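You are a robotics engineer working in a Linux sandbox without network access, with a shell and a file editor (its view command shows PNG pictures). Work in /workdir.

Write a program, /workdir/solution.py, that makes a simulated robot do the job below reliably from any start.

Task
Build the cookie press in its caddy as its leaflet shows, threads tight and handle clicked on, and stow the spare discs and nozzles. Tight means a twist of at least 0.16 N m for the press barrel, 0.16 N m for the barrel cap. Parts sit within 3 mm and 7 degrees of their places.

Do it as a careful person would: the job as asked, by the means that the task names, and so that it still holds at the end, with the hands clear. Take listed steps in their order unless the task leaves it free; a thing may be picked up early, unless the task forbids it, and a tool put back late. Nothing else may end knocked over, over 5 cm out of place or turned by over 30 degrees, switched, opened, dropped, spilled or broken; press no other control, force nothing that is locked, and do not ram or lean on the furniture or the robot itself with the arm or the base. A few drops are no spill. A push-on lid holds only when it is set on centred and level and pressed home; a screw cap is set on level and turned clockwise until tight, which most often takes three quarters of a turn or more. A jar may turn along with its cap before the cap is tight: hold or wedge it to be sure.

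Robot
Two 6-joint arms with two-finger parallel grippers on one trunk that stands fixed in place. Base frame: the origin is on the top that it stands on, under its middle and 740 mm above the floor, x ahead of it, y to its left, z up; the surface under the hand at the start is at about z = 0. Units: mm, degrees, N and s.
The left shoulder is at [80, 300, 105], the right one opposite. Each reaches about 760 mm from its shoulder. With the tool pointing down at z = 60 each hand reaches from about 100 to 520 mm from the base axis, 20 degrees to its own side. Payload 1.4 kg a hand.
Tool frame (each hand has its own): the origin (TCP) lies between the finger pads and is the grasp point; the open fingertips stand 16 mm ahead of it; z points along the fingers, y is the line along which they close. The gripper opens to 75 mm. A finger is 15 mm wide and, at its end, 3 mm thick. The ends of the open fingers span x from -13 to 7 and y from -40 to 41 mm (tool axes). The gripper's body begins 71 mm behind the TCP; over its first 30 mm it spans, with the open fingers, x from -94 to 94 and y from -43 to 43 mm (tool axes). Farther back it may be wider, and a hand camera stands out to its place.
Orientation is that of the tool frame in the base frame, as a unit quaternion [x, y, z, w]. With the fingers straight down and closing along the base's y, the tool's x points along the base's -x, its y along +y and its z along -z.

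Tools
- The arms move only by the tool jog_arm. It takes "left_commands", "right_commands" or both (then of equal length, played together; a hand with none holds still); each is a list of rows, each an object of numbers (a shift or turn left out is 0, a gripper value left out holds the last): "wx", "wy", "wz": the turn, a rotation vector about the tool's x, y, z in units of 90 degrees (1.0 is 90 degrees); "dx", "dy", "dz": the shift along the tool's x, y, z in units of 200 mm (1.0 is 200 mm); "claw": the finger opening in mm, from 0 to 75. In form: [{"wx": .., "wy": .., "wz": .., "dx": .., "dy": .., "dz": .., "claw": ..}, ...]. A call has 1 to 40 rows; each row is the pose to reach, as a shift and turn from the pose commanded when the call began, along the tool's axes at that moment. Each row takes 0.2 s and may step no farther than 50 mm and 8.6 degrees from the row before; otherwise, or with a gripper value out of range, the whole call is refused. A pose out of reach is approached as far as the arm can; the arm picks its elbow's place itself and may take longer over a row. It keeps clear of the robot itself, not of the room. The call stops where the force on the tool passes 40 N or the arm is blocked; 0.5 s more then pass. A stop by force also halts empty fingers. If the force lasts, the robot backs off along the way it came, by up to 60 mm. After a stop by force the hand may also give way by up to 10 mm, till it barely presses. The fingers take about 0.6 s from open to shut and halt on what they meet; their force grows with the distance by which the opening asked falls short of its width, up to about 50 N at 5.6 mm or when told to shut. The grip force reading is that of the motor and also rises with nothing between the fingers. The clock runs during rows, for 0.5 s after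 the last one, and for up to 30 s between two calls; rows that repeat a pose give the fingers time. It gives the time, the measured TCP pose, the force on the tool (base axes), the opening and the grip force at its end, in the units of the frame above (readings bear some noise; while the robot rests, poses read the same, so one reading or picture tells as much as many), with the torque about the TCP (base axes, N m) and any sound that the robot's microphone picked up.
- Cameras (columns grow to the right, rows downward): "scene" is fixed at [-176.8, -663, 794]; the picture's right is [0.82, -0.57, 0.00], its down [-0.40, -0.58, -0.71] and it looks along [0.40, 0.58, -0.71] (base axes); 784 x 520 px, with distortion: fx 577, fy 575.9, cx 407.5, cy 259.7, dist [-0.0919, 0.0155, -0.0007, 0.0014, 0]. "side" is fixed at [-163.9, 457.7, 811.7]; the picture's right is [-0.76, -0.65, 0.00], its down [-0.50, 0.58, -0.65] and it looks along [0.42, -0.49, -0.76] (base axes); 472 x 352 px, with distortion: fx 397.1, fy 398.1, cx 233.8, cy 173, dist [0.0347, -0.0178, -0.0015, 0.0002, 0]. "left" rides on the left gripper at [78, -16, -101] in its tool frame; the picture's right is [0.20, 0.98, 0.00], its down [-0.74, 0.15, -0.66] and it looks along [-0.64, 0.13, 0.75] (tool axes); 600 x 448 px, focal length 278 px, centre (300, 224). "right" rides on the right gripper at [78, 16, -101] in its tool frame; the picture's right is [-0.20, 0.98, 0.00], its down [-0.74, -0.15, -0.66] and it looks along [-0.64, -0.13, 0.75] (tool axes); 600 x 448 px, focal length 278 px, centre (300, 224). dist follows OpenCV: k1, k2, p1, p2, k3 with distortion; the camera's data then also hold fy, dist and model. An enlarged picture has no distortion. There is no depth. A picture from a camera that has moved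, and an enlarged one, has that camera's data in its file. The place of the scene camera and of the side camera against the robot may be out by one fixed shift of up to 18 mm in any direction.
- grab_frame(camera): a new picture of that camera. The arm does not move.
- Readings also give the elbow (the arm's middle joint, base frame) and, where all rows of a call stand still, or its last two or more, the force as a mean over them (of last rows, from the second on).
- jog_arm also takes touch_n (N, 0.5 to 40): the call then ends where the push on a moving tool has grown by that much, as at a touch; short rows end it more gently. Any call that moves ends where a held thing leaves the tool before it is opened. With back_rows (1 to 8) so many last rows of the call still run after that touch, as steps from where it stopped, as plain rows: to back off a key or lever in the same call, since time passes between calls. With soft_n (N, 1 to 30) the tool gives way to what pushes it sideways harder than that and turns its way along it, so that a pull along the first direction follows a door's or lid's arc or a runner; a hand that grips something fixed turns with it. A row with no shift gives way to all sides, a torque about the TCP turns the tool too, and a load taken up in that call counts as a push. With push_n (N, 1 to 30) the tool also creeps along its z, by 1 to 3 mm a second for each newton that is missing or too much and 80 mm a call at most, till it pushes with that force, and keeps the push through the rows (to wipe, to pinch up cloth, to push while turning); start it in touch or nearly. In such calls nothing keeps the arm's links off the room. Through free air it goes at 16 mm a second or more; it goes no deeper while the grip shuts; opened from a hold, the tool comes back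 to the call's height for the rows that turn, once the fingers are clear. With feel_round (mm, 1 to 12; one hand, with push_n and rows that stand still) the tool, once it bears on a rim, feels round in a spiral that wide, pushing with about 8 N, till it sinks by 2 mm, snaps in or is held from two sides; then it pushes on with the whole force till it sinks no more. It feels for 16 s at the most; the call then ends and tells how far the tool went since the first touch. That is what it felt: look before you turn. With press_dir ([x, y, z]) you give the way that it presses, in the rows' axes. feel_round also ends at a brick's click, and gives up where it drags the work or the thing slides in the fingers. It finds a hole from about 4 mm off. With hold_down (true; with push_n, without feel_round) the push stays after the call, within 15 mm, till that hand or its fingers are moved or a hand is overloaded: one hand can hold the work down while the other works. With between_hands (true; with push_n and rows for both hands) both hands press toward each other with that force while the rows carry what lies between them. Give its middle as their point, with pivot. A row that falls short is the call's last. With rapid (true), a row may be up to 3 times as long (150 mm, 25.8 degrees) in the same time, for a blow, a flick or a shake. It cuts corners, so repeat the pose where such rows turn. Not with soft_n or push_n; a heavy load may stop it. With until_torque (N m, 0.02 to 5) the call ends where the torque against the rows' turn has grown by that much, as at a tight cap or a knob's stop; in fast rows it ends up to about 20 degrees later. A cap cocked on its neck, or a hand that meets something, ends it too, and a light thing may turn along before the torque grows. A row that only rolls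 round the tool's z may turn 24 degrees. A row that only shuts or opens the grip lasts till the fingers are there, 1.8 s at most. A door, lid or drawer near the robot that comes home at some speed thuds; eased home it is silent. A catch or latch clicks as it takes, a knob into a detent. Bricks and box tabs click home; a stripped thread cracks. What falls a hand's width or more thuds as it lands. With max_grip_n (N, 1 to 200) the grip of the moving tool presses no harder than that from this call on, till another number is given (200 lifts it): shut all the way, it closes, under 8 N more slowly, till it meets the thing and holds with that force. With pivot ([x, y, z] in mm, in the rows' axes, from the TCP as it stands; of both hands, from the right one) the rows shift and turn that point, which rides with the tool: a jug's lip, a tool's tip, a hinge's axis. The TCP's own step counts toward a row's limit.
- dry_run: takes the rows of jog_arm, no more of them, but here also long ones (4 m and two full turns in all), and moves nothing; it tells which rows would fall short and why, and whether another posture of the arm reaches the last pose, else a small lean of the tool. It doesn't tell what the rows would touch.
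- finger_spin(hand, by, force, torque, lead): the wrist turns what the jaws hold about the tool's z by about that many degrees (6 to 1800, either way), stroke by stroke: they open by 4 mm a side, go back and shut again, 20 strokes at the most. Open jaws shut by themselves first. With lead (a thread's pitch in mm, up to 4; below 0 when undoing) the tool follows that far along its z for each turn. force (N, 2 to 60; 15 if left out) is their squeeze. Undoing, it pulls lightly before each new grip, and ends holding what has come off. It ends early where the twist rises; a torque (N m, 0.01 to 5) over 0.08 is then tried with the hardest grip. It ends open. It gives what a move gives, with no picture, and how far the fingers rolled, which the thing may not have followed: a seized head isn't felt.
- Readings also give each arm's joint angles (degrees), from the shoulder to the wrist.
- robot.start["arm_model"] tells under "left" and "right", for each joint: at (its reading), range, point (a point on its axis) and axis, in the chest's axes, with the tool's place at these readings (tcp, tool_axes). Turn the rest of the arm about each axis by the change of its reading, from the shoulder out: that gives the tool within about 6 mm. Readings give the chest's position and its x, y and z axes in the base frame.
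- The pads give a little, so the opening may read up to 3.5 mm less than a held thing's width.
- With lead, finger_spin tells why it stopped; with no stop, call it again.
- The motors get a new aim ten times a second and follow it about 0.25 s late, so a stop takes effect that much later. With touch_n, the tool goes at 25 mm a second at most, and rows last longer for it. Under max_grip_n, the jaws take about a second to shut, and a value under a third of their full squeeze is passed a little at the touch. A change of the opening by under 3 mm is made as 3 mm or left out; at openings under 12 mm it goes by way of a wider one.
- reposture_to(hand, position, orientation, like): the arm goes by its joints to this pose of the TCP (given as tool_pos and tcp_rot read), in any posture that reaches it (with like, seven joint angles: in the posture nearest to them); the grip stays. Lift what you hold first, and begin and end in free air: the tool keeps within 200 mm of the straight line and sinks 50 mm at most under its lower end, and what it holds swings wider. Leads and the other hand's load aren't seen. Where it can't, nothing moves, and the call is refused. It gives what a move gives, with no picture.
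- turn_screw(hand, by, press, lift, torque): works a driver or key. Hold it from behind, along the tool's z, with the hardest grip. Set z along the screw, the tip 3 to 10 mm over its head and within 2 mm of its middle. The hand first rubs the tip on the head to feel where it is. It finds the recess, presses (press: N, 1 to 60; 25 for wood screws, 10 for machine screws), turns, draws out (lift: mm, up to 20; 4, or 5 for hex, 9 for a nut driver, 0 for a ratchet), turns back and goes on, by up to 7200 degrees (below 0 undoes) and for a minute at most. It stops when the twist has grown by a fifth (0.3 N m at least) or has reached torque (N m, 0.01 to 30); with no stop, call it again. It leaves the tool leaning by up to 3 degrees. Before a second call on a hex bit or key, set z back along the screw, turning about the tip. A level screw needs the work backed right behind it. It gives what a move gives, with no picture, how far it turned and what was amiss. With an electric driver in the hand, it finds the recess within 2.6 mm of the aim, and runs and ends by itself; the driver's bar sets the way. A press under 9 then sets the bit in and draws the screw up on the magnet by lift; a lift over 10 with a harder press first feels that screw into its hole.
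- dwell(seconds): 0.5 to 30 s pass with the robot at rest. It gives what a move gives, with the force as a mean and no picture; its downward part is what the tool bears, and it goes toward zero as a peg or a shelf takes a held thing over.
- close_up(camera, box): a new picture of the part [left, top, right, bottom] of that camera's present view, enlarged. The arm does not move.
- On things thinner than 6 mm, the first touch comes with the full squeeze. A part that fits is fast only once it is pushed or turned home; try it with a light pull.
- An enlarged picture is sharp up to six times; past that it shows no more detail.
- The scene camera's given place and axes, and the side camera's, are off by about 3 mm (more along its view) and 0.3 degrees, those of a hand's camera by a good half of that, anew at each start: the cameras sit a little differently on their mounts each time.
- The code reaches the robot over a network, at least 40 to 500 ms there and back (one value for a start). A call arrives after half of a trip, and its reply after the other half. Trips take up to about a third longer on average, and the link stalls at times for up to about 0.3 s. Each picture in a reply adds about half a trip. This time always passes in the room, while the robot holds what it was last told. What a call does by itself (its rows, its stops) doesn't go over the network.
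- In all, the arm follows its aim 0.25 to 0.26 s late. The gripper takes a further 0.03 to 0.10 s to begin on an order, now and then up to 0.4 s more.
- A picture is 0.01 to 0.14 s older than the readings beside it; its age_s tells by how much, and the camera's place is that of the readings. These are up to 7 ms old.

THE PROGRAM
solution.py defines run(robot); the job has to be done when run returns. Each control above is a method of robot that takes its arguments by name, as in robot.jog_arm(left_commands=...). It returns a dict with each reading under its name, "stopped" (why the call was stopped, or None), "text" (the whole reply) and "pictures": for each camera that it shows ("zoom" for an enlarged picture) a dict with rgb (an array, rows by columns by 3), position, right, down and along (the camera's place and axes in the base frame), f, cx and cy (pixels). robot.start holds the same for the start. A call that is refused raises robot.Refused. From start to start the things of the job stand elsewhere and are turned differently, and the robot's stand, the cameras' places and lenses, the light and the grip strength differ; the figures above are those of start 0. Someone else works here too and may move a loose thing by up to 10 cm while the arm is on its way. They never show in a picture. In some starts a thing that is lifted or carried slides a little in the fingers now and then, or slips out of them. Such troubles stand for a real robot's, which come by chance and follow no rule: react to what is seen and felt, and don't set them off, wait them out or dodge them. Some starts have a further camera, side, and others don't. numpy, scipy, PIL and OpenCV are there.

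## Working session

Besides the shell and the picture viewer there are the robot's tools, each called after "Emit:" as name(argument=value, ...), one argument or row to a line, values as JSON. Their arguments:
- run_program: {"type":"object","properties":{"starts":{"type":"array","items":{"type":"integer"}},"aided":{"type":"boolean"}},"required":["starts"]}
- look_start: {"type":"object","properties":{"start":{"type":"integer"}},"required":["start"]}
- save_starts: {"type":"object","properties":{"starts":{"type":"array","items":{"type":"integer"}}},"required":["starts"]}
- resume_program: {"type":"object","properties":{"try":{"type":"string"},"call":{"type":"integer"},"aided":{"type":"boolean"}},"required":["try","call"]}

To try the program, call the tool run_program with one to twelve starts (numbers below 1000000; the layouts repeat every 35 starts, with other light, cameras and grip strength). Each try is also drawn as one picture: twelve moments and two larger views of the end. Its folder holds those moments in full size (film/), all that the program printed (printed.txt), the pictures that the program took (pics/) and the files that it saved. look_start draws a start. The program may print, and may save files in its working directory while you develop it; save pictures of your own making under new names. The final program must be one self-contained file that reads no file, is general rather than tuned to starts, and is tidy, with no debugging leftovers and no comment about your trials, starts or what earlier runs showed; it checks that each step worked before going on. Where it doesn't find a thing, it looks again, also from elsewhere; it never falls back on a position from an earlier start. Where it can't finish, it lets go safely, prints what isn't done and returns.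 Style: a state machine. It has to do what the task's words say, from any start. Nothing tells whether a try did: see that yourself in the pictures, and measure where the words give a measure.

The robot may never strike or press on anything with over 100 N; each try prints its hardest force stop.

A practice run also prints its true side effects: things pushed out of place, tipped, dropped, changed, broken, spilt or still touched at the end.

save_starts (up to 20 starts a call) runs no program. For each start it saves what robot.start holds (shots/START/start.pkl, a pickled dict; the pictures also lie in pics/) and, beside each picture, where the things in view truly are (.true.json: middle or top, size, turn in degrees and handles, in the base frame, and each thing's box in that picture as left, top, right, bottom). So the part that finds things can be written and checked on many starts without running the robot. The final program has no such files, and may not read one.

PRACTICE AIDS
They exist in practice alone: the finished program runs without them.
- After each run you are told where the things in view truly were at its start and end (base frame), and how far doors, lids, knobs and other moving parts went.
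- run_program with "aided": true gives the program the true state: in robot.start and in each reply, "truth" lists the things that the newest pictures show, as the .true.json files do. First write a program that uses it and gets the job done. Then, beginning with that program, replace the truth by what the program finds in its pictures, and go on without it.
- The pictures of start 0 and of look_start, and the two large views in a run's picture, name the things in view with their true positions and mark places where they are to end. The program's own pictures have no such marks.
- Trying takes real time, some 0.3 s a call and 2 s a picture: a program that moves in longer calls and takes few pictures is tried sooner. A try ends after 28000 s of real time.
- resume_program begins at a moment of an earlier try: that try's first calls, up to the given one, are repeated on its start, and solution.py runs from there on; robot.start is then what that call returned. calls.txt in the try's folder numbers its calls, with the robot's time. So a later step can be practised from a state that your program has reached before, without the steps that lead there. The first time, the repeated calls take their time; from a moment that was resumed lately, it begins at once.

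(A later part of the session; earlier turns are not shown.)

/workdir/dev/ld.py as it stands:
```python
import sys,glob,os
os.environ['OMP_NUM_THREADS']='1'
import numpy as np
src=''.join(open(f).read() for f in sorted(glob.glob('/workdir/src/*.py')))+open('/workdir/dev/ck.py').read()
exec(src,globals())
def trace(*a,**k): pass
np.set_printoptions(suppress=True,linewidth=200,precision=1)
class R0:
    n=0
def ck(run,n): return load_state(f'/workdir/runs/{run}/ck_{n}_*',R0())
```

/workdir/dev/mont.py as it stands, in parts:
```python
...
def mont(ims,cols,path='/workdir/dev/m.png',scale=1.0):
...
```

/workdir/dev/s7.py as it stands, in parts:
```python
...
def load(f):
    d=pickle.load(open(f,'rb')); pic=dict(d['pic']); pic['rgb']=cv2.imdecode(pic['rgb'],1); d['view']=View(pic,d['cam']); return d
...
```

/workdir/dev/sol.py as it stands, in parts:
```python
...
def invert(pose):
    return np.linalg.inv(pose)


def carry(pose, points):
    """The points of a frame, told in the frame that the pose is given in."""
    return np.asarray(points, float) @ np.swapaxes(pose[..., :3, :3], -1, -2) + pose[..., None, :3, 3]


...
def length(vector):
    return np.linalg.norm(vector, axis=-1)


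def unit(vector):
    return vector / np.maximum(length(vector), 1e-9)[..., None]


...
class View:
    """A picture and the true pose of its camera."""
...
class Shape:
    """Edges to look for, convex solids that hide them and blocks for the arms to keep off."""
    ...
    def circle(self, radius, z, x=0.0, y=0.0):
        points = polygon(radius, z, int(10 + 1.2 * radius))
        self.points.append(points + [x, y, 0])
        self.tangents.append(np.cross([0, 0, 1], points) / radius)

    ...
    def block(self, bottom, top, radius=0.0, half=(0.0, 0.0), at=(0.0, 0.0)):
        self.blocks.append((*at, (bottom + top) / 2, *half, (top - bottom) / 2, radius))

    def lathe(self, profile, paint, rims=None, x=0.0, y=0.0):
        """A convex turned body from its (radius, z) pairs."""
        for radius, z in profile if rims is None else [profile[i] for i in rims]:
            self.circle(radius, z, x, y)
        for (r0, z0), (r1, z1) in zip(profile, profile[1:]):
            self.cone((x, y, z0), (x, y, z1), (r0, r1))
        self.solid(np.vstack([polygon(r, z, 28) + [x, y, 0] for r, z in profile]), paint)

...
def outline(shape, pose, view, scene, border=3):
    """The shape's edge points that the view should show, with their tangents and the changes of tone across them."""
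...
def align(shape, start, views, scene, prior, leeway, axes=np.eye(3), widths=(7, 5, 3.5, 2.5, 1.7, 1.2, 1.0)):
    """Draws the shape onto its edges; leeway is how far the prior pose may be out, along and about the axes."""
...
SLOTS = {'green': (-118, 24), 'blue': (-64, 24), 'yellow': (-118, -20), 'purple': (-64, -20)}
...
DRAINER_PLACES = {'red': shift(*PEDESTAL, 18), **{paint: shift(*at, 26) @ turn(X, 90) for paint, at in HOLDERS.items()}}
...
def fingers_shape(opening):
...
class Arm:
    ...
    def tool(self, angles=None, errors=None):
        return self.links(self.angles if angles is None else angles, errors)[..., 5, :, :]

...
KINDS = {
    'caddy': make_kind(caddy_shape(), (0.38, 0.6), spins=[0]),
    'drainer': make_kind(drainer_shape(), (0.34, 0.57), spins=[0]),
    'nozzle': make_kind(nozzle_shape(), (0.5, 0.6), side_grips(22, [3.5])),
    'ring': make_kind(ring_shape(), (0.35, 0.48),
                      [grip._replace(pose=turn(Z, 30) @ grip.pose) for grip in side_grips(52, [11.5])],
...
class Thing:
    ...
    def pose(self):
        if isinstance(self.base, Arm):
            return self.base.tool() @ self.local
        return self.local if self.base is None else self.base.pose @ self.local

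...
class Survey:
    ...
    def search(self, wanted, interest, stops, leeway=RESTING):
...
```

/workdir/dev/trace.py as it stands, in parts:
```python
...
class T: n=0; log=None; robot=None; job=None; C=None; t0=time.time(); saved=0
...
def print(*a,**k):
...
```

```bash
cd /workdir/dev; cat > r2.py <<'E'
from ld import *
import glob,re,pickle,collections
S=collections.defaultdict(list); G=collections.defaultdict(list); sizes=collections.defaultdict(list)
NAMES={'cookie press caddy':'caddy','six-sided foot ring':'ring','plunger':'plunger','icing nozzle':'nozzle','press barrel':'barrel','barrel cap':'cap','plunger handle':'handle','disc drainer':'drainer',**{c+' pattern disc':c for c in('red',*SLOTS)}}
for d in sorted(glob.glob('/workdir/runs/03[1256]_*')):
    try: L=open(d+'/log.txt').read().split('\n')
    except: continue
    name=None
    for i,l in enumerate(L):
        m=re.search(r'plan (\w+) (\w+) lean (\S+)',l)
        if m: name=m.group(1); lean=m.group(3)
        m=re.search(r'    grasp (\S+)',l)
        if m: G[name].append(float(m.group(1)))
        m=re.search(r'\[(\d+)\] (in hand|check) (\w+) m=(\S+)',l)
        if m and 'refit caddy' in L[i-1] and float(m.group(4))>0.45:
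            n=int(m.group(1))
            try: a=pickle.load(open(f'{d}/d{n-1:03d}.pkl','rb')); b=pickle.load(open(f'{d}/d{n:03d}.pkl','rb'))
            except Exception as e: continue
            nm=m.group(3)
            if nm in('plunger',): continue
            site=a['fit'][0]; est=b['fit'][0]; C=b['C']; tool=b['tool']
            est=b['cam']; est=a['cam']@invert(b['cam'])@b['fit'][0]
            mid=carry(est,[KINDS[nm].shape.middle])[0]
            ts=[t for t in b['truth'] if NAMES.get(t['name'])==nm]
            if not ts: continue
            t=min(ts,key=lambda t:length(carry(site@invert(C),[t['centre']])[0]-mid))
            true=carry(site@invert(C),[t['centre']])[0]
            los=unit(mid-a['cam'][:3,3]); e=mid-true
            sizes[nm].append(t.get('size'))
            S[m.group(2),nm].append(np.r_[e@los,length(mid-a['cam'][:3,3]),e[2],(tool[:3,:3].T@e),length(e[:2])])
for k in sorted(S): v=np.array(S[k]); print(k,len(v),'los,dist,z,toolxyz,|xy|',np.median(v,0),'sd',1.48*np.median(abs(v-np.median(v,0)),0))
for k in G: print(k,np.percentile(G[k],[10,50,90]),sizes[k][:3])
E
python r2.py
```

```text
('check', 'barrel') 29 los,dist,z,toolxyz,|xy| [  2.4 199.7  -1.9  -0.4   0.    2.4   1.5] sd [1.1 5.9 1.2 0.8 0.8 1.1 0.5]
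('check', 'blue') 32 los,dist,z,toolxyz,|xy| [  0.6 272.1  -0.7   0.1  -0.    0.7   0.7] sd [ 1.1 29.8  0.4  0.7  0.6  0.9  0.4]
('check', 'cap') 29 los,dist,z,toolxyz,|xy| [  0.7 183.5  -0.6   0.1  -0.2   0.6   0.7] sd [0.8 2.4 0.5 0.4 0.4 0.8 0.3]
('check', 'green') 32 los,dist,z,toolxyz,|xy| [  0.5 274.   -0.7   0.2   0.    0.7   0.8] sd [ 0.6 21.   0.4  0.5  0.5  0.5  0.5]
('check', 'handle') 29 los,dist,z,toolxyz,|xy| [  1.5 158.5  -1.4   0.   -0.    1.5   0.9] sd [0.4 2.2 0.2 0.3 0.6 0.3 0.3]
('check', 'nozzle') 120 los,dist,z,toolxyz,|xy| [  0.3 167.   -0.1  -0.1   0.    0.1   0.6] sd [0.7 3.9 0.6 0.5 0.5 0.7 0.4]
('check', 'purple') 32 los,dist,z,toolxyz,|xy| [  0.1 284.7  -0.3  -0.   -0.4   0.2   0.8] sd [ 0.9 34.4  0.6  0.6  0.9  0.8  0.4]
('check', 'red') 38 los,dist,z,toolxyz,|xy| [  0.3 157.2  -0.4   0.1   0.1   0.3   0.6] sd [0.4 3.9 0.4 0.5 0.6 0.4 0.3]
('check', 'ring') 30 los,dist,z,toolxyz,|xy| [ -0.8 160.5   0.6   0.5   0.3  -0.6   0.7] sd [0.5 2.9 0.4 0.6 0.3 0.4 0.3]
('check', 'yellow') 32 los,dist,z,toolxyz,|xy| [  0.  278.7  -0.4  -0.1   0.1   0.2   1.1] sd [ 1.3 26.2  0.7  0.9  1.   0.9  0.6]
('in hand', 'barrel') 30 los,dist,z,toolxyz,|xy| [  2.1 140.8  -1.1  -1.2   0.2   1.7   2.1] sd [1.4 2.7 1.1 1.1 1.  1.  1.1]
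('in hand', 'blue') 18 los,dist,z,toolxyz,|xy| [  0.5 142.6  -0.2  -0.4   0.1   0.2   1. ] sd [1.1 3.3 0.6 0.7 0.8 0.8 0.5]
('in hand', 'cap') 30 los,dist,z,toolxyz,|xy| [  1.1 137.3  -0.5  -0.5  -0.6   0.8   1.4] sd [0.8 2.3 0.8 0.5 1.  0.9 0.6]
('in hand', 'green') 15 los,dist,z,toolxyz,|xy| [  0.1 143.2  -0.1  -0.1  -0.2   0.1   0.7] sd [0.9 5.1 1.  0.4 0.5 1.1 0.7]
('in hand', 'handle') 19 los,dist,z,toolxyz,|xy| [  1.6 139.3  -1.1  -0.5  -0.5   1.6   1.6] sd [0.8 2.3 0.6 0.6 0.8 0.7 0.6]
('in hand', 'nozzle') 124 los,dist,z,toolxyz,|xy| [  0.1 127.9   0.   -0.1   0.1   0.    0.8] sd [1.1 3.2 0.7 0.8 0.6 0.8 0.6]
('in hand', 'purple') 9 los,dist,z,toolxyz,|xy| [  0.3 143.6  -0.3  -0.5  -0.1   0.3   1. ] sd [1.1 3.4 1.3 0.8 0.8 1.3 0.9]
('in hand', 'red') 31 los,dist,z,toolxyz,|xy| [  2.1 138.9  -1.6  -1.    0.3   1.7   1.3] sd [0.7 2.3 0.7 0.3 0.5 0.7 0.5]
('in hand', 'ring') 25 los,dist,z,toolxyz,|xy| [ -0.2 137.9   0.1   0.1   0.1  -0.1   0.4] sd [0.3 1.9 0.5 0.3 0.2 0.4 0.3]
('in hand', 'yellow') 24 los,dist,z,toolxyz,|xy| [  0.2 142.3   0.1  -0.4  -0.2   0.1   1.1] sd [1.1 2.7 1.2 1.2 0.8 1.3 0.6]
green [3.  3.  3.1] [[40.0, 40.0, 4.0], [40.0, 40.0, 4.0], [40.0, 40.0, 4.0]]
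blue [3.  3.  3.1] [[40.0, 40.0, 4.0], [40.0, 40.0, 4.0], [40.0, 40.0, 4.0]]
yellow [3.  3.  3.1] [[40.0, 40.0, 4.0], [40.0, 40.0, 4.0], [40.0, 40.0, 4.0]]
purple [3.  3.  3.1] [[40.0, 40.0, 4.0], [40.0, 40.0, 4.0], [40.0, 40.0, 4.0]]
nozzle [20.5 20.7 20.9] [[22.0, 22.0, 40.0], [22.0, 22.0, 40.0], [22.0, 22.0, 40.0]]
ring [50.8 51.  51.1] [[52.0, 60.0, 28.0], [52.0, 60.0, 28.0], [52.0, 60.0, 28.0]]
red [38.1 38.3 41.2] [[40.0, 40.0, 4.0], [40.0, 40.0, 4.0], [40.0, 40.0, 4.0]]
barrel [41.1 41.6 42.2] [[55.0, 55.0, 125.0], [55.0, 55.0, 125.0], [55.0, 55.0, 125.0]]
plunger [8.6 8.7 8.8] []
cap [51.4 51.8 52. ] [[53.0, 53.0, 18.0], [53.0, 53.0, 18.0], [53.0, 53.0, 18.0]]
handle [33.8 34.  34.1] [[36.0, 36.0, 27.0], [36.0, 36.0, 27.0], [36.0, 36.0, 27.0]]
```

```bash
cd /workdir/dev; sed -e 's/S\[m.group(2),nm\].append(.*/prior=[p for n_,p,me,_ in b["things"] if me][0]; e=carry(prior,[KINDS[nm].shape.middle])[0]-true\n            if m.group(2)=="in hand": S[nm,lean if nm=="red" else ""].append(np.r_[e@los,e[2],tool[:3,:3].T@e])/' -e '/^for k in G/d' r2.py > r3.py; python r3.py; sed -n 1,400p ../src/b_vision.py | grep -n "^def \|^class " 
```

```text
('barrel', '') 30 los,dist,z,toolxyz,|xy| [ 2.7 -3.1 -0.7  0.4  3.3] sd [0.9 1.  1.2 0.9 0.9]
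('blue', '') 18 los,dist,z,toolxyz,|xy| [ 0.4 -0.6  0.2 -0.2  0.5] sd [1.1 0.5 1.5 0.6 0.4]
('cap', '') 30 los,dist,z,toolxyz,|xy| [ 0.9 -1.   0.  -0.6  1. ] sd [1.5 0.9 1.1 0.8 1.3]
('green', '') 15 los,dist,z,toolxyz,|xy| [-0.  -2.   0.6 -0.3  1.2] sd [2.9 1.5 2.4 0.7 2.1]
('handle', '') 19 los,dist,z,toolxyz,|xy| [ 1.5 -2.   0.4 -0.2  2. ] sd [0.6 0.5 0.6 0.8 0.5]
('nozzle', '') 124 los,dist,z,toolxyz,|xy| [-0.4 -0.   0.3  0.1 -0.1] sd [1.3 0.9 0.9 0.6 1. ]
('purple', '') 9 los,dist,z,toolxyz,|xy| [ 0.6 -0.2  0.5 -0.1  0.4] sd [1.  1.  1.3 0.8 1. ]
('red', '0') 23 los,dist,z,toolxyz,|xy| [ 3.5 -3.3 -1.1  0.1  3.3] sd [0.7 0.9 0.7 0.5 0.9]
('red', '10') 3 los,dist,z,toolxyz,|xy| [ 2.3 -2.3 -0.4  0.   2.4] sd [0.3 0.2 0.4 0.3 0.3]
('red', '20') 5 los,dist,z,toolxyz,|xy| [ 1.3 -2.   0.5 -0.1  1.7] sd [1.  0.2 1.3 0.3 0.4]
('ring', '') 25 los,dist,z,toolxyz,|xy| [ 0.1 -0.2  0.1  0.2  0.2] sd [0.5 0.5 0.7 0.3 0.5]
('yellow', '') 24 los,dist,z,toolxyz,|xy| [ 0.2 -0.3 -1.1 -0.3  0.5] sd [1.7 1.  1.7 0.8 1.2]
15:def tones(rgb):
23:class View:
86:def peaks(scores, places, apart, count):
95:def share(values, counted):
99:def grown(mask, reach):
103:def closed(mask, reach):
107:class Shape:
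191:def polygon(radius, z, count, phase=0.0):
196:def hexagon(apothem, z):
200:def rectangle(half_x, half_y, z, x=0.0, y=0.0):
204:def cast(scene, eye, rays):
228:def outline(shape, pose, view, scene, border=3):
245:def thinned(edges, count):
250:def edge_scores(view, blur, pixels, normals, change):
259:def nearest_edges(view, pixels, normals, change, width):
279:def slide(shape, pose, view, scene, reach, count=1):
296:def align(shape, start, views, scene, prior, leeway, axes=np.eye(3), widths=(7, 5, 3.5, 2.5, 1.7, 1.2, 1.0)):
322:class Overview(View):
```

```bash
cd /workdir; sed -n 150,395p src/b_vision.py
```

```text
            self.circle(radius, z, x, y)
        for (r0, z0), (r1, z1) in zip(profile, profile[1:]):
            self.cone((x, y, z0), (x, y, z1), (r0, r1))
        self.solid(np.vstack([polygon(r, z, 28) + [x, y, 0] for r, z in profile]), paint)

    def walls(self, loops, paint):
        """A closed wall whose cross section runs through the corners of the loops."""
        for i in range(len(loops[0])):
            self.solid(np.vstack([loop[[i - 1, i]] for loop in loops]), paint)

    def include(self, other, pose):
        self.points += [carry(pose, points) for points in other.points]
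        self.tangents += [tangents @ pose[:3, :3].T for tangents in other.tangents]
        self.cones += [(*carry(pose, [start, end]), radii, count) for start, end, radii, count in other.cones]
        self.solids += [(faces @ invert(pose), carry(pose, [middle])[0], radius, paint)
                        for faces, middle, radius, paint in other.solids]
        self.enclose(carry(pose, other.corners))

    def edges(self, eye):
        points, tangents = list(self.points), list(self.tangents)
        for start, end, (r0, r1), count in self.cones:
            axis = unit(end - start)
            along = (eye - start) @ axis
            out = eye - start - along * axis
            cosine = (r0 + (r1 - r0) * along / length(end - start)) / max(length(out), 1e-9)
            for side in (1, -1) if abs(cosine) < 1 else ():
                spoke = cosine * unit(out) + side * np.sqrt(1 - cosine ** 2) * np.cross(axis, unit(out))
                a, b = start + r0 * spoke, end + r1 * spoke
                points.append(a + (b - a) * np.linspace(0, 1, count + 2)[1:-1, None])
                tangents.append(np.tile(unit(b - a), (count, 1)))
        return np.vstack(points), np.vstack(tangents)

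    def distance(self, points):
        """Signed distance of points (in the shape's frame) from its blocks."""
        blocks = np.array(self.blocks)
        off = np.abs(points[..., None, :] - blocks[:, :3]) - blocks[:, 3:6]
        across = length(np.maximum(off[..., :2], 0)) + np.minimum(off[..., :2].max(-1), 0) - blocks[:, 6]
        outside = np.hypot(np.maximum(across, 0), np.maximum(off[..., 2], 0))
        return (outside + np.minimum(np.maximum(across, off[..., 2]), 0)).min(-1)


def polygon(radius, z, count, phase=0.0):
    angles = np.radians(phase + np.arange(count) * 360 / count)
    return np.c_[radius * np.cos(angles), radius * np.sin(angles), np.full(count, z)]


def hexagon(apothem, z):
    return polygon(apothem / np.cos(np.pi / 6), z, 6, 30)


def rectangle(half_x, half_y, z, x=0.0, y=0.0):
    return np.array([[-1, -1, 0], [1, -1, 0], [1, 1, 0], [-1, 1, 0]]) * [half_x, half_y, 0] + [x, y, float(z)]


def cast(scene, eye, rays):
    """How far unit rays go in a scene of (shape, pose), and the paint and light where they end."""
    far, paint, light = np.full(len(rays), np.inf), np.zeros(len(rays), int), np.ones(len(rays))
    for shape, pose in scene:
        origin, local = (eye - pose[:3, 3]) @ pose[:3, :3], rays @ pose[:3, :3]
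        to_middle = shape.middle - origin
        if not (to_middle @ to_middle - (local @ to_middle) ** 2 < shape.reach ** 2).any():
            continue
        for faces, middle, radius, coat in shape.solids:
            to_middle = middle - origin
            near = np.flatnonzero(to_middle @ to_middle - (local @ to_middle) ** 2 < radius ** 2)
            if not len(near):
                continue
            slant = local[near] @ faces[:, :3].T
            depth = -(faces[:, :3] @ origin + faces[:, 3]) / np.where(np.abs(slant) < 1e-9, 1e-9, slant)
            inward = np.where(slant <= -1e-9, depth, -1e9)
            enter, leave = inward.max(1), np.where(slant > -1e-9, depth, 1e9).min(1)
            hit = (enter > 0) & (enter < leave) & (enter < far[near])
            upward = faces[inward[hit].argmax(1), :3] @ pose[2, :3]
            near = near[hit]
            far[near], paint[near], light[near] = enter[hit], coat, 0.5 + 0.5 * np.clip(upward, 0, 1)
    return far, paint, light


def outline(shape, pose, view, scene, border=3):
    """The shape's edge points that the view should show, with their tangents and the changes of tone across them."""
    points, tangents = shape.edges((view.eye - pose[:3, 3]) @ pose[:3, :3])
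    framed = view.holds(view.project(carry(pose, points)), border)
    points, tangents = points[framed], tangents[framed]
    sights = carry(pose, points) - view.eye
    rays, depth = unit(sights), length(sights)
    step = np.maximum(1.2 / view.focal[0], 0.3 / depth)
    aside = step[:, None] * unit(np.cross(rays, tangents @ pose[:3, :3].T))
    far, paint, light = cast([(shape, pose)] + scene, view.eye, unit(np.vstack([rays - aside, rays + aside])))
    before, after = tones(PAINT_RGB[paint] * light[:, None]).reshape(2, -1, 3)
    glossy = GLOSSY[paint].reshape(2, -1).any(0)
    shown = far.reshape(2, -1).max(0) > depth * (1 - 2 * step) - 1.5
    shown &= glossy | (length(after - before) > 0.05)
    return points[shown], tangents[shown], np.where(glossy[:, None], 0, unit(after - before))[shown]


def thinned(edges, count):
    some = np.unique(np.linspace(0, len(edges[0]) - 1, count).astype(int))
    return [column[some] for column in edges]


def edge_scores(view, blur, pixels, normals, change):
    """How well the picture's slopes agree with edges at these pixels."""
    slope = view.pick(view.slope(blur), pixels)
    across = slope[..., :3] * normals[..., :1] + slope[..., 3:] * normals[..., 1:]
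    along = slope[..., 3:] * normals[..., :1] - slope[..., :3] * normals[..., 1:]
    fitting = np.where(change.any(-1), np.maximum((across * change).sum(-1), 0) ** 2, (across ** 2).sum(-1))
    return fitting - 0.5 * (along ** 2).sum(-1)


def nearest_edges(view, pixels, normals, change, width):
    """For each point the way along its normal to a fitting crisp edge, and how sure that edge is."""
    span = int(np.ceil(2.5 * width))
    across = pixels[:, None] + np.arange(-span - 5, span + 6)[:, None] * normals[:, None]
    along = (normals @ [[0, 1], [-1, 0]])[:, None]
    rgb, tone = (np.mean([cv2.remap(image, (across + k * along).astype(np.float32), None, cv2.INTER_LINEAR,
                                    borderMode=cv2.BORDER_REPLICATE) for k in (-1.5, 0, 1.5)], 0)
                 for image in (view.rgb, view.tones))
    steep = length(rgb[:, 2:] - rgb[:, :-2]) / 2
    left, mid, right = steep[:, 3:-5], steep[:, 4:-4], steep[:, 5:-3]
    crisp = np.maximum(mid - np.minimum(steep[:, :-8], steep[:, 8:]), 0)
    peak = np.clip(0.5 * (left - right) / np.minimum(left - 2 * mid + right, -1e-6), -1, 1)
    offsets = np.arange(-span, span + 1) + peak
    agree = np.clip((unit(tone[:, 7:-3] - tone[:, 3:-7]) * change[:, None]).sum(-1), 0, 1) ** 3
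    weight = ((mid >= left) & (mid > right)) * np.where(change.any(1)[:, None], agree, 1)
    weight = weight * crisp ** 2 / (crisp ** 2 + 30) * np.exp(-0.5 * (offsets / width) ** 2)
    total = weight.sum(1) + 1e-9
    return (weight * offsets).sum(1) / total, total / (total + 0.15)


def slide(shape, pose, view, scene, reach, count=1):
    """Slides the shape across the view to where its edges fit best; gives pairs of score and pose."""
    edges = outline(shape, pose, view, scene)
    if len(edges[0]) < 10:
        return [(-1.0, pose)]
    points, tangents, change = thinned(edges, 140)
    pixels, normals = view.trace(pose, points, tangents)
    scale = view.scale(carry(pose, points).mean(0))
    step = max(1.5, reach * scale / 16)
    steps = np.arange(-16, 17) * step
    moves = grid(steps, steps)
    moves = moves[length(moves) <= reach * scale + 1]
    scores = edge_scores(view, round(1.4 * step) / 2, pixels + moves[:, None], normals, change).mean(1)
    return [(scores[best], shift(*view.pose[:3, :2] @ moves[best] / scale) @ pose)
            for best in peaks(scores, moves, 2.5 * step, count)]


def align(shape, start, views, scene, prior, leeway, axes=np.eye(3), widths=(7, 5, 3.5, 2.5, 1.7, 1.2, 1.0)):
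    """Draws the shape onto its edges; leeway is how far the prior pose may be out, along and about the axes."""
    to_axes = np.kron(np.eye(2), axes.T) / np.asarray(leeway, float)[:, None]
    stiffness, pose = to_axes.T @ to_axes, start
    for width in widths:
        outlines = [(view, outline(shape, pose, view, scene)) for view in views]
        outlines = [(view, edges) for view, edges in outlines if len(edges[0])]
        if sum(len(edges[0]) for _, edges in outlines) < 12:
            return Fit(start, 0.0, invert(stiffness))
        for _ in range(3):
            normal, pull, sureness = stiffness, stiffness @ twist_between(pose, prior), []
            for view, (points, tangents, change) in outlines:
                places = carry(pose, points)
                pixels, normals = view.trace(pose, points, tangents)
                offsets, sure = nearest_edges(view, pixels, normals, change, width)
                by_shift = np.stack([((view.project(places + 0.1 * way) - pixels) * normals).sum(1) * 10
                                     for way in np.eye(3)], 1)
                slopes = np.c_[by_shift, np.radians(np.cross(places - pose[:3, 3], by_shift))]
                weight = sure / (0.5 * width + 1.0) ** 2
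                normal = normal + slopes.T @ (slopes * weight[:, None])
                pull = pull + slopes.T @ (weight * offsets)
                sureness.append(sure)
            pose = nudge(pose, np.linalg.solve(normal, pull))
    return Fit(pose, np.concatenate(sureness).mean(), invert(normal))


class Overview(View):
    """A wide view of the table, sorted into what the robot hides, what is bare and what stands out."""

    def __init__(self, picture, pose, hand, balls, radii):
        super().__init__(picture, pose)
        lattice = grid(*(np.arange(1.5, size, 4) for size in self.size[::-1]))[:, ::-1]
        self.lattice_rays = self.rays(lattice)
        along = self.lattice_rays @ (balls - self.eye).T
        on_arms = ((along > 0) & (length(balls - self.eye) ** 2 - along ** 2 < radii ** 2)).any(1)
        self.clear = ~grown(self.covered(hand) | self.spread(on_arms), 7)
        soft = cv2.GaussianBlur(self.tones, (0, 0), 0.8)
        steep = length(np.dstack([cv2.Sobel(soft, -1, 1, 0), cv2.Sobel(soft, -1, 0, 1)])) / 8
        ground = self.at_height(lattice, 0)
        plain = self.pick(self.clear & (steep < 0.004), lattice) & (np.abs(ground[:, X] - 315) < 365)
        off = soft - np.median(self.pick(soft, lattice)[plain if plain.any() else slice(None)], 0)
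        self.hues = off[..., :2]
        self.busy = self.clear & ((steep > 0.011) | (length(self.hues) > 0.07) | (off[..., 2] < -0.2))
        self.explain([])

    def spread(self, marks):
        marks = marks.reshape(-1, len(np.arange(1.5, self.size[0], 4))).astype(np.uint8)
        return cv2.resize(marks, tuple(self.size), interpolation=cv2.INTER_NEAREST) > 0

    def covered(self, scene):
        return self.spread(np.isfinite(cast(scene, self.eye, self.lattice_rays)[0]))

    def explain(self, scene):
        """Sets the known shapes apart from the strange ones."""
        self.known = grown(self.covered(scene), 6)
        self.strange = self.busy & ~self.known
        self.solid = closed(self.strange, 7) & ~self.known & self.clear

    def shows(self, pixels):
        return self.holds(pixels) & self.pick(self.clear, pixels)

    def sweep(self, shape, rest, spots, turns):
        """Tries the resting shape at each spot; gives the best score there and the pose that has it."""
        centred = shift(*-carry(rest, [shape.middle])[0, :2]) @ rest
        away = spots - self.eye
        scores, poses = np.zeros(len(spots)), np.zeros((len(spots), 4, 4))
        bands = (9 * np.arctan2(length(away[:, :2]), self.eye[Z])).astype(int)
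        for band in np.unique(bands):
            members = np.flatnonzero(bands == band)
            places = shift(*spots[members].T) @ turn(Z, heading(away[members]))
            typical = length(self.project(spots[members]) - self.centre).argmin()
            blur = np.clip(round(0.1 * shape.reach * self.scale(spots[members[typical]])) / 2, 1, 4)
            for angle in turns:
                tried = places @ (turn(Z, angle) @ centred)
                score = self.rate(shape, tried, typical, blur)
                better = score > scores[members]
                scores[members[better]], poses[members[better]] = score[better], tried[better]
        return scores, poses

    def rate(self, shape, poses, typical, blur):
        """Scores poses that look much like the typical one, by their edges and by what lies inside and outside."""
        edges = outline(shape, poses[typical], self, [], -1e6)
        if len(edges[0]) < 10:
            return np.zeros(len(poses))
        points, tangents, change = thinned(edges, 44)
        pixels, normals = self.trace(poses, points, tangents)
        shown = self.shows(pixels) & ~self.pick(self.known, pixels)
        sharp = (edge_scores(self, blur, pixels, normals, change) * shown).sum(1) / np.maximum(shown.sum(1), 1)
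        gap = 5 + 11 * self.scale(poses[typical, :3, 3])
        around = np.concatenate([pixels - gap * normals, pixels + gap * normals], 1)
        apart = length(around[typical, :, None] - pixels[typical]).min(1) > 0.9 * gap
        around = around[:, apart & np.isinf(cast([(shape, poses[typical])], self.eye, self.rays(around[typical]))[0])]
        within = pixels + np.resize([0.1, 0.3, 0.6], len(points))[:, None] * (pixels.mean(1, keepdims=True) - pixels)
        hues = tones(PAINT_RGB[cast([(shape, poses[typical])], self.eye, self.rays(within[typical]))[1]])[:, :2]
        alike = np.exp(-(length(self.pick(self.hues, within) - hues) / (0.12 + 0.7 * length(hues))) ** 2)
        return ((sharp + 0.2) * np.minimum(shown.mean(1) / 0.8, 1) * share(alike, shown)
                * share(self.pick(self.solid, within), shown) ** 2
                * share(~self.pick(self.solid, around), self.shows(around)) ** 3)
```

```bash
cd /workdir; for d in runs/03[1-6]_*; do [ -f $d/log.txt ] || continue; awk -v d=$d '/plan red/{p=$4" "$6} /== grasp red/{g=1} g&&/    grasp /{print substr(d,6),p,$0; g=0}' $d/log.txt | sed 's/  */ /g'; done; grep -h "approach red m" runs/03[56]*/log.txt | sed 's/  */ /g' | cut -c1-100 | head -20; python - <<'E'
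import json,glob
f=glob.glob('/workdir/shots/0/**/*.true.json',recursive=True)
for t in json.load(open(f[0])):
    if 'red' in str(t) or 'drainer' in str(t): print(t)
E
```

```text
031_start12 left 0 312 grasp 38.1 [-0. -0.4 -0.3 -0.4 0.1 -0. ]
031_start14 left 0 334 grasp 38.4 [-0.7 -0.2 -1. -0.2 0.2 -0.3]
031_start2 left 0 342 grasp 38.2 [ 0.4 -0.5 -1. -0. -0. -0.2]
031_start24 right 0 358 grasp 38.5 [-0.2 -0.2 -1. -0.2 -0.1 0.1]
031_start3 left 0 365 grasp 38.4 [ 0.2 0.4 -2. 0.3 0.2 0. ]
031_start5 left 0 350 grasp 38.5 [ 0.2 0.7 -0.3 0.2 0.2 -0.3]
031_start7 left 0 444 grasp 38.4 [ 1.1 -0.1 -0.2 0.3 -0.3 -0. ]
032_start1 right 0 353 grasp 38.1 [ 1. 2.1 -0.9 0.1 -0.2 -0.1]
032_start10 left 0 217 grasp 38.2 [-0.3 0.3 -1.2 0.1 0.3 -0. ]
032_start11 right 0 349 grasp 38.2 [ 0.2 0.9 0.5 0.3 0.1 -0. ]
032_start13 left 0 362 grasp 38.6 [ 0.7 -0.1 0.7 0. -0.2 -0.1]
032_start15 left 20 426 grasp 38.2 [ 0.8 -0.4 0.3 -0. -0.1 -0.3]
032_start15 right 0 460 grasp 45.8 [-0.9 0.6 -1.2 0.3 0.5 -0.2]
032_start15 right 0 472 grasp 45.6 [ 1.3 1.1 -0.4 0.1 0.2 -0.1]
032_start15 right 0 512 grasp 45.6 [ 0.3 -0.3 -1.7 0. 0.1 0.1]
032_start15 right 0 583 grasp 45.2 [ 0.2 0.1 0.1 -0.1 -0. -0.3]
032_start16 left 0 355 grasp 38.3 [ 1.5 -0.6 1.1 0.1 -0.2 0.1]
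032_start4 left 0 336 grasp 38.5 [ 0.3 -0.7 0.4 -0. -0.1 -0.1]
032_start9 left 20 329 grasp 38.3 [ 0.8 0.2 -0.1 0.1 -0.1 0.1]
034_start15 right 0 463 grasp 41.0 [-1.4 1.7 -0.8 0.8 0.3 0. ]
035_start17 left 0 338 grasp 38.5 [ 0.1 -0. 0.6 -0.1 0.1 -0.1]
035_start18 left 0 333 grasp 38.4 [ 0.2 -0. -0.7 0.2 -0. -0. ]
035_start20 right 0 405 grasp 38.4 [ 0.7 0.1 -2. 0.2 -0.2 -0.2]
035_start21 left 0 400 grasp 38.3 [-0.4 0.4 -0. -0. 0. -0.2]
035_start22 left 0 344 grasp 38.1 [ 0.4 0.6 0.7 0.2 -0.1 -0.1]
035_start23 right 0 417 grasp 38.2 [ 0.1 -0.4 -0.8 -0.1 0.1 0.2]
035_start25 left 0 361 grasp 38.1 [-1.1 0.2 -1.1 -0. 0.1 -0.1]
035_start26 left 20 336 grasp 38.1 [-0.1 0.1 -0.4 -0.2 0. 0. ]
035_start26 right 0 449 grasp 37.8 [ 1.8 2. -0.3 0.5 -0.5 -0.1]
036_start28 left 10 356 grasp 38.3 [ 0.6 -0.2 -0.6 -0.3 -0.1 -0. ]
036_start29 right 0 360 grasp 38.4 [ 1.1 1.3 1.8 0.3 -0.4 -0.1]
036_start30 left 10 315 grasp 38.2 [-0.4 -0.1 -0.1 -0. -0.1 -0.1]
036_start30 right 0 356 grasp 3.0 [ 2. -4.2 12.7 -0.1 -1.8 0. ]
036_start31 left 0 416 grasp 38.4 [ 0.2 -0.3 -0.3 -0.1 -0. 0.1]
036_start32 left 20 414 grasp 38.4 [ 0.6 -0. 0.3 -0. -0.2 0.1]
036_start33 left 10 315 grasp 38.3 [ 0. -0.1 -0.4 -0.1 0.3 0. ]
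036_start34 left 0 319 grasp 38.5 [ 0.3 0.6 -0.8 0.2 0. 0. ]
036_start6 left 20 389 grasp 38.3 [-0. 0.9 0.5 -0.1 -0.1 0.1]
328 [91] approach red m=0.63 moved [-0.3 0. -3.1] err [ 3.1 -0.6 -3.1] tilt 0 incaddy [ -86.7 -218.8
326 [89] approach red m=0.64 moved [-0.4 -0.2 -1.9] err [ 2.5 1.2 -1.9] tilt 0 incaddy [ -37.8 -311.
378 [99] approach red m=0.67 moved [-0.5 -0.1 -1.3] err [-0.1 1.7 -1.3] tilt 0 incaddy [-255.3 19.4 
392 [101] approach red m=0.65 moved [-0.5 0.3 -0.8] err [ 2.8 4.4 -0.8] tilt 0 incaddy [-255.3 19.4 
391 [97] approach red m=0.66 moved [-0.7 -0.3 -2.7] err [-1.5 0.8 -2.7] tilt 0 incaddy [ -2.8 353.1 
334 [97] approach red m=0.64 moved [-1. 0.1 -1.9] err [ 2.8 0.8 -1.7] tilt 0 incaddy [-262.9 92.2 18
408 [107] approach red m=0.66 moved [ 0.1 -0.2 -1.8] err [ 0.1 1.8 -1.8] tilt 0 incaddy [-246.9 65.7
355 [97] approach red m=0.63 moved [-0.4 0.1 -4.2] err [-4.6 3.2 -4.2] tilt 0 incaddy [141.8 196.1 1
329 [88] approach red m=0.72 moved [ 0.2 0.1 -1.4] err [ 1. 0.2 -1.4] tilt 0 incaddy [ -9.9 285.2 18
399 [106] approach red m=0.00 moved [ 0.1 0.2 -0.2] err [ 1. -2.3 -3.5] tilt 7 incaddy [-4.2 1.6 43.
432 [109] approach red m=0.54 moved [ 0.7 0.8 -0. ] err [ 1.5 -1.8 -3.3] tilt 7 incaddy [-4.2 1.6 43
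350 [100] approach red m=0.72 moved [-0. 0. -1.8] err [ 4.8 0. -1.8] tilt 0 incaddy [-244.7 1.9 18. 
352 [95] approach red m=0.66 moved [-0.5 -0.1 0.1] err [ 1.7 -0.4 -0. ] tilt 0 incaddy [-172.5 116.8
310 [91] approach red m=0.73 moved [-0.2 0. 0.2] err [-0. 1. 0.2] tilt 0 incaddy [-288.4 23. 18. ]
341 [102] approach red m=0.79 moved [-0.5 0.5 -0.9] err [ 0. 0.3 -1.9] tilt 7 incaddy [-3. -2.1 43. 
405 [116] approach red m=0.16 moved [ 0.8 0.4 -0.7] err [ -3.4 3.4 -11.5] tilt 89 incaddy [-0. 2. 51
434 [118] approach red m=0.32 moved [ 1.5 -0.8 -0.4] err [ -2.8 2.2 -11.3] tilt 89 incaddy [-0. 2. 5
410 [100] approach red m=0.65 moved [-1.1 -0.1 -1. ] err [ 6.3 -1.3 -1. ] tilt 0 incaddy [-313.9 -30
408 [92] approach red m=0.72 moved [-0.2 0.1 0.4] err [ 5.6 -0.5 0.4] tilt 0 incaddy [-374.3 32.5 18
306 [89] approach red m=0.72 moved [ 0.1 0.1 -2. ] err [ 2.2 -1.5 -2. ] tilt 0 incaddy [-315. -41. 1
```

```bash
cd /workdir/dev; cat s9.py | head -30; cat > r4.py <<'E'
from ld import *
import glob,re,pickle
def view_of(b):
    pic=dict(b['pic']); pic['rgb']=cv2.imdecode(pic['rgb'],1); return View(pic,b['cam'])
def scene_of(b): return [(KINDS[n].shape,p) for n,p,me,_ in b['things'] if p is not None and not me]+[(fingers_shape(b['opening']),b['tool'])]
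cases=[]
for d in sorted(glob.glob('/workdir/runs/03[1256]_*')):
    try: L=open(d+'/log.txt').read().split('\n')
    except: continue
    for i,l in enumerate(L):
        m=re.search(r'plan red (\w+) lean (\S+)',l)
        if m: lean=m.group(1)[0]+m.group(2)
        m=re.search(r'\[(\d+)\] in hand red',l)
        if m and 'refit caddy' in L[i-1]:
            n=int(m.group(1)); a=pickle.load(open(f'{d}/d{n-1:03d}.pkl','rb')); b=pickle.load(open(f'{d}/d{n:03d}.pkl','rb'))
            t=[t for t in b['truth'] if t['name']=='red pattern disc'][0]
            true=carry(a['fit'][0]@invert(b['C']),[t['centre']])[0]
            cases.append((d,lean,b,true,[p for n_,p,me,_ in b['things'] if me][0])); break
if __name__=='__main__':
    def mk(r,h):
        s=Shape(); s.lathe([(r,-h),(r,h)],'red'); s.block(-2,2,20); return s
    for r,h,lee in ((20,2,(2.5,.7,2.5,.7,2.5,.7)),(20,2,(9,.7,9,.7,2.5,.7)),(20,2,(9,.7,9,.7,.7,.7)),(19.8,2,(2.5,.7,2.5,.7,2.5,.7)),(19.8,2,(9,.7,9,.7,.7,.7)),(20,1.5,(9,.7,9,.7,.7,.7))):
        E=[]
        for d,lean,b,true,prior in cases:
            v=view_of(b); f=align(mk(r,h),prior,[v],scene_of(b),prior,lee,b['tool'][:3,:3]); e=f.pose[:3,3]-true
            E.append(np.r_[e@unit(true-v.eye),b['tool'][:3,:3].T@e,length(e[:2]),f.match*10,lean[1:]=='0'])
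        E=np.array(E)
        for k in (1,0): F=E[E[:,-1]==k,:-1]; print(r,h,lee,'lean0' if k else 'lean ',F.mean(0),F.std(0))
    from mont import mont
    ims=[]
    for d,lean,b,true,prior in cases[::6]:
        v=view_of(b); pose=b['fit'][0].copy()
        P,n,e=outline(KINDS['red'].shape,pose,v,scene_of(b)); uv,_=v.trace(pose,P,n)
        im=(255*(v.rgb/255)**0.6).astype(np.uint8); lo=(uv.min(0)-15).astype(int); im=cv2.resize(im[lo[1]:lo[1]+150,lo[0]:lo[0]+190],None,fx=3,fy=3,interpolation=cv2.INTER_CUBIC)
        for p in (uv-lo+0.5)*3-0.5: cv2.circle(im,tuple((p*8).round().astype(int)),8,(0,255,0),-1,cv2.LINE_AA,3)
        ims.append(cv2.resize(im,(570,450)))
    mont(ims,3,scale=1)
E
python r4.py
```

```text
from s7 import *
import collections
C=collections.Counter()
for f in sorted(sum((glob.glob(f'/workdir/runs/{r}*/d*.pkl') for r in sys.argv[1:]),[])):
    d=pickle.load(open(f,'rb'))
    if d['kind']!='check': continue
    d=load(f); seat=d['seat']; sh=KINDS[d['name']].shape; v=d['view']
    scene=[(KINDS[n].shape,p) for n,p,me,b in d['things'] if p is not None and not me]+[(fingers_shape(d['opening']),d['tool'])]
    fit=relocate(sh,raised(seat,1.5),v,scene,10,(0,),(4,4,1,3,3,3)); nom=Fit(*d['fit']); C[d['name']]+=1
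    off=lambda p:(round(length(np.cross((p-seat)[:3,3],unit(seat[:3,3]-v.eye))),1),round(angle_between(p[:3,2],seat[:3,2]),1))
    play=1.5 if d['name']=='red' else 2.8
    ok=lambda p:off(p)[0]<play and off(p)[1]<2*play
    if not ok(nom.pose) or nom.match<0.5 or (fit.match>nom.match+0.05 and not ok(fit.pose)): print(f[14:],d['name'],f"nom {nom.match:.2f}",*off(nom.pose),f"wide {fit.match:.2f}",*off(fit.pose))
print(C)
20 2 (2.5, 0.7, 2.5, 0.7, 2.5, 0.7) lean0 [ 2.1 -1.   0.2  1.8  1.2  7. ] [0.6 0.5 0.7 0.6 0.5 0.2]
20 2 (2.5, 0.7, 2.5, 0.7, 2.5, 0.7) lean  [ 2.  -1.1  0.3  1.7  1.5  6. ] [0.6 0.5 0.3 0.5 0.5 0.3]
20 2 (9, 0.7, 9, 0.7, 2.5, 0.7) lean0 [ 1.9 -0.9  0.2  1.6  1.1  7. ] [0.6 0.5 0.7 0.5 0.5 0.3]
20 2 (9, 0.7, 9, 0.7, 2.5, 0.7) lean  [ 2.2 -1.2  0.4  1.8  1.7  6. ] [0.5 0.5 0.2 0.4 0.5 0.3]
20 2 (9, 0.7, 9, 0.7, 0.7, 0.7) lean0 [ 2.1 -1.1  0.2  1.8  1.3  7. ] [0.5 0.4 0.7 0.5 0.5 0.3]
20 2 (9, 0.7, 9, 0.7, 0.7, 0.7) lean  [ 2.5 -1.3  0.4  2.   1.9  6.1] [0.6 0.5 0.3 0.5 0.6 0.3]
19.8 2 (2.5, 0.7, 2.5, 0.7, 2.5, 0.7) lean0 [ 1.  -0.4  0.2  0.9  0.8  6.9] [0.6 0.5 0.6 0.5 0.4 0.2]
19.8 2 (2.5, 0.7, 2.5, 0.7, 2.5, 0.7) lean  [ 1.  -0.5  0.3  0.8  0.9  6.1] [0.6 0.5 0.2 0.5 0.5 0.4]
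19.8 2 (9, 0.7, 9, 0.7, 0.7, 0.7) lean0 [ 0.9 -0.3  0.2  0.8  0.7  6.9] [0.5 0.5 0.6 0.5 0.4 0.3]
19.8 2 (9, 0.7, 9, 0.7, 0.7, 0.7) lean  [ 1.2 -0.6  0.3  1.   1.   6.1] [0.6 0.5 0.3 0.5 0.6 0.3]
20 1.5 (9, 0.7, 9, 0.7, 0.7, 0.7) lean0 [ 0.9 -0.5  0.1  0.7  0.8  7.3] [0.5 0.4 0.6 0.5 0.4 0.2]
20 1.5 (9, 0.7, 9, 0.7, 0.7, 0.7) lean  [ 0.5 -0.4  0.1  0.3  0.7  6.4] [0.5 0.4 0.3 0.5 0.2 0.4]
```

View /workdir/dev/m.png

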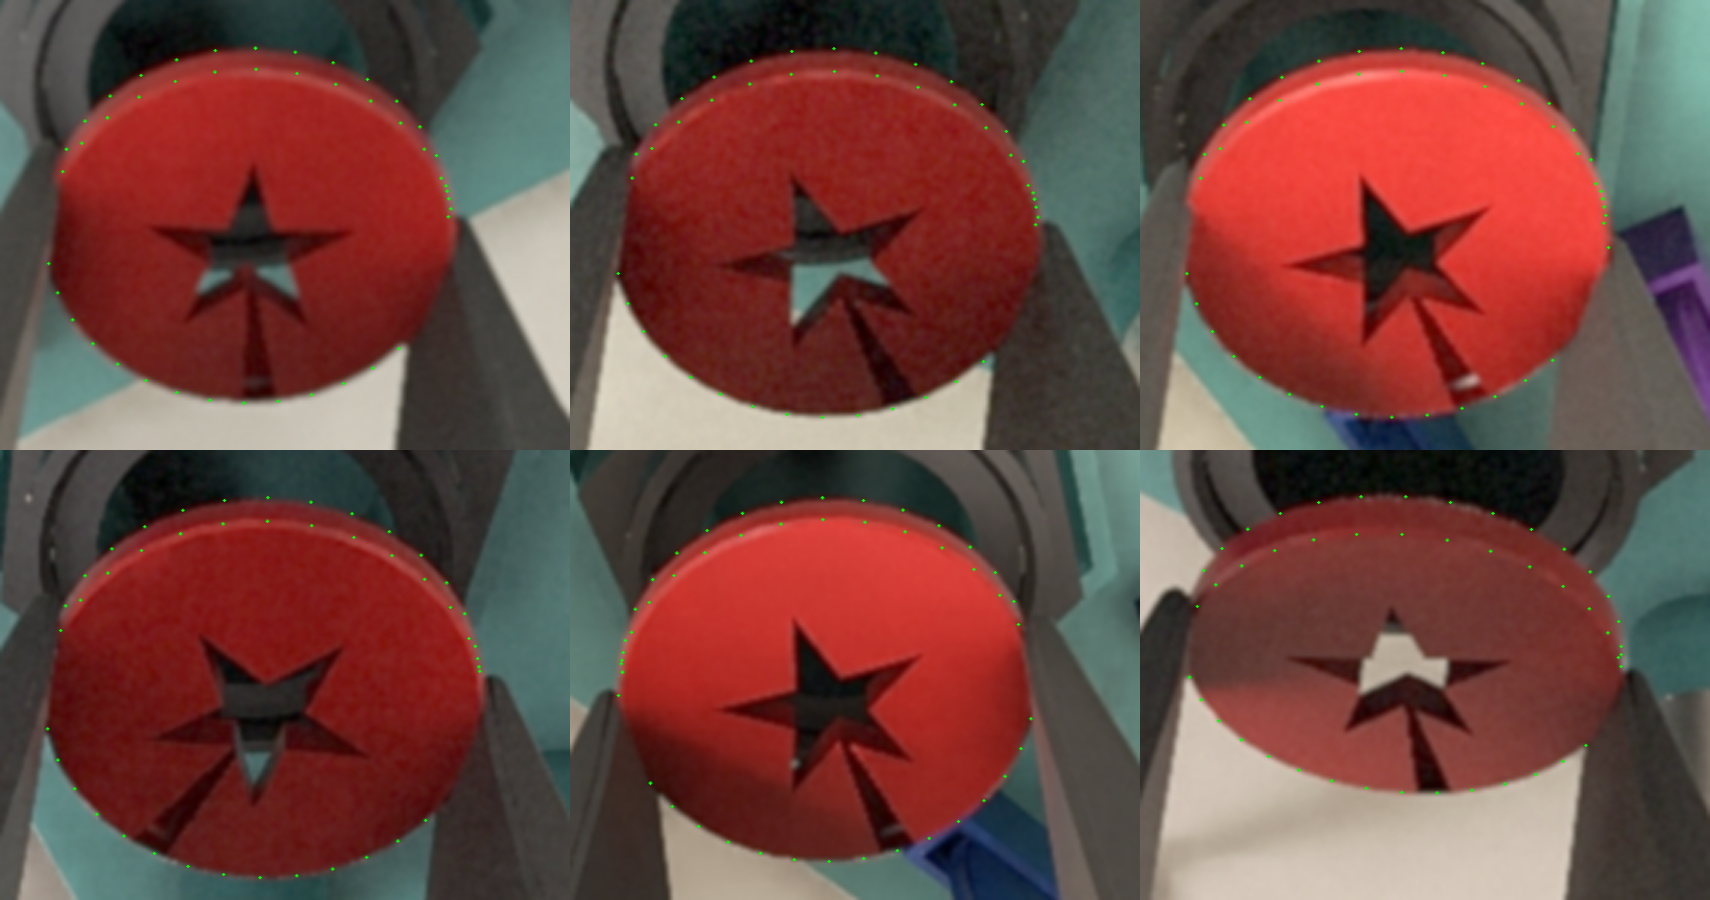

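```bash
cd /workdir/dev; sed -n 138,153p ../src/b_vision.py; cat > r5.py <<'E'
from r4 import *
import collections
def mk(prof,idx,paint):
    s=Shape(); s.lathe(prof,paint,idx); s.block(-2,2,20); return s
M={'old':([(20,-2),(20,2)],(0,1)),'h1.5':([(20,-1.5),(20,1.5)],(0,1)),'h1.3':([(20,-1.3),(20,1.3)],(0,1)),'19.8/1.6':([(19.8,-1.6),(19.8,1.6)],(0,1)),'19.7/1.7':([(19.7,-1.7),(19.7,1.7)],(0,1))}
for k,(prof,idx) in M.items():
    E=[]
    for d,lean,b,true,prior in cases:
        v=view_of(b); f=align(mk(prof,idx,'red'),prior,[v],scene_of(b),prior,(2.5,.7,2.5,.7,2.5,.7),b['tool'][:3,:3]); e=f.pose[:3,3]-true
        E.append(np.r_[e@unit(true-v.eye),b['tool'][:3,:3].T@e,length(e[:2]),f.match*10,lean[1:]=='0'])
    E=np.array(E)
    for j in (1,0): F=E[E[:,-1]==j,:-1]; print(k,'lean0' if j else 'lean ',F.mean(0),F.std(0))
R=collections.defaultdict(list)
for f in sorted(glob.glob('/workdir/runs/036*/d*.pkl')):
    b=pickle.load(open(f,'rb'))
    if b['name'] not in DRAINER_PLACES or b['kind'] not in('approach','check','in hand') or b['fit'][1]<0.3: continue
    v=view_of(b); p=b['fit'][0]; sc=scene_of(b)
    row=[]
    for k,(prof,idx) in M.items():
        g=align(mk(prof,idx,b['name']),p,[v],sc,p,(2,2,2,2,2,2),widths=(2.5,1.7,1.2,1.0)); row+=[g.match*10,(g.pose-p)[:3,3]@unit(p[:3,3]-v.eye)]
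    R[b['kind'],b['name']=='red'].append(row)
for k in R: print(k,len(R[k]),np.round(np.mean(R[k],0),2).tolist())
E
python r5.py
```

```text
    def enclose(self, corners):
        self.corners = np.vstack([self.corners, corners])
        self.low, self.high = self.corners.min(0), self.corners.max(0)
        self.middle, self.reach = (self.low + self.high) / 2, length(self.high - self.low) / 2

    def block(self, bottom, top, radius=0.0, half=(0.0, 0.0), at=(0.0, 0.0)):
        self.blocks.append((*at, (bottom + top) / 2, *half, (top - bottom) / 2, radius))

    def lathe(self, profile, paint, rims=None, x=0.0, y=0.0):
        """A convex turned body from its (radius, z) pairs."""
        for radius, z in profile if rims is None else [profile[i] for i in rims]:
            self.circle(radius, z, x, y)
        for (r0, z0), (r1, z1) in zip(profile, profile[1:]):
            self.cone((x, y, z0), (x, y, z1), (r0, r1))
        self.solid(np.vstack([polygon(r, z, 28) + [x, y, 0] for r, z in profile]), paint)
old lean0 [ 2.1 -1.   0.2  1.8  1.2  7. ] [0.6 0.5 0.7 0.6 0.5 0.2]
old lean  [ 2.  -1.1  0.3  1.7  1.5  6. ] [0.6 0.5 0.3 0.5 0.5 0.3]
h1.5 lean0 [ 1.  -0.5  0.1  0.8  0.9  7.3] [0.6 0.5 0.6 0.5 0.4 0.3]
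h1.5 lean  [ 0.7 -0.5  0.1  0.5  0.7  6.3] [0.4 0.5 0.3 0.4 0.4 0.4]
h1.3 lean0 [ 0.6 -0.4  0.1  0.4  0.8  7.3] [0.6 0.5 0.6 0.5 0.4 0.3]
h1.3 lean  [ 0.2 -0.2  0.1  0.   0.5  6.3] [0.4 0.4 0.3 0.4 0.2 0.5]
19.8/1.6 lean0 [0.1 0.  0.1 0.1 0.6 7.2] [0.5 0.4 0.6 0.5 0.4 0.3]
19.8/1.6 lean  [ 0.2 -0.1  0.1  0.1  0.5  6.5] [0.4 0.5 0.2 0.3 0.3 0.4]
19.7/1.7 lean0 [-0.2  0.2  0.1 -0.1  0.7  7.1] [0.6 0.5 0.6 0.5 0.4 0.3]
19.7/1.7 lean  [-0.1  0.   0.1 -0.1  0.5  6.4] [0.5 0.5 0.2 0.3 0.3 0.3]
('approach', False) 33 [5.2, 0.18, 4.95, -0.71, 4.49, -0.67, 5.09, -1.03, 5.16, -0.85]
('in hand', False) 32 [4.54, 0.19, 4.69, -0.34, 4.24, -0.19, 4.97, -0.31, 4.96, -0.19]
('check', False) 32 [7.47, 0.23, 6.7, -0.32, 6.04, -0.4, 6.89, -0.81, 7.09, -1.04]
('approach', True) 10 [6.81, -0.48, 7.05, -1.14, 7.23, -1.26, 6.99, -2.15, 6.85, -2.65]
('in hand', True) 8 [6.55, 0.0, 6.83, -1.13, 6.74, -1.57, 6.89, -1.78, 6.85, -2.05]
('check', True) 14 [5.67, -0.01, 5.02, -0.43, 4.23, -0.31, 5.25, -0.96, 5.76, -1.49]
```

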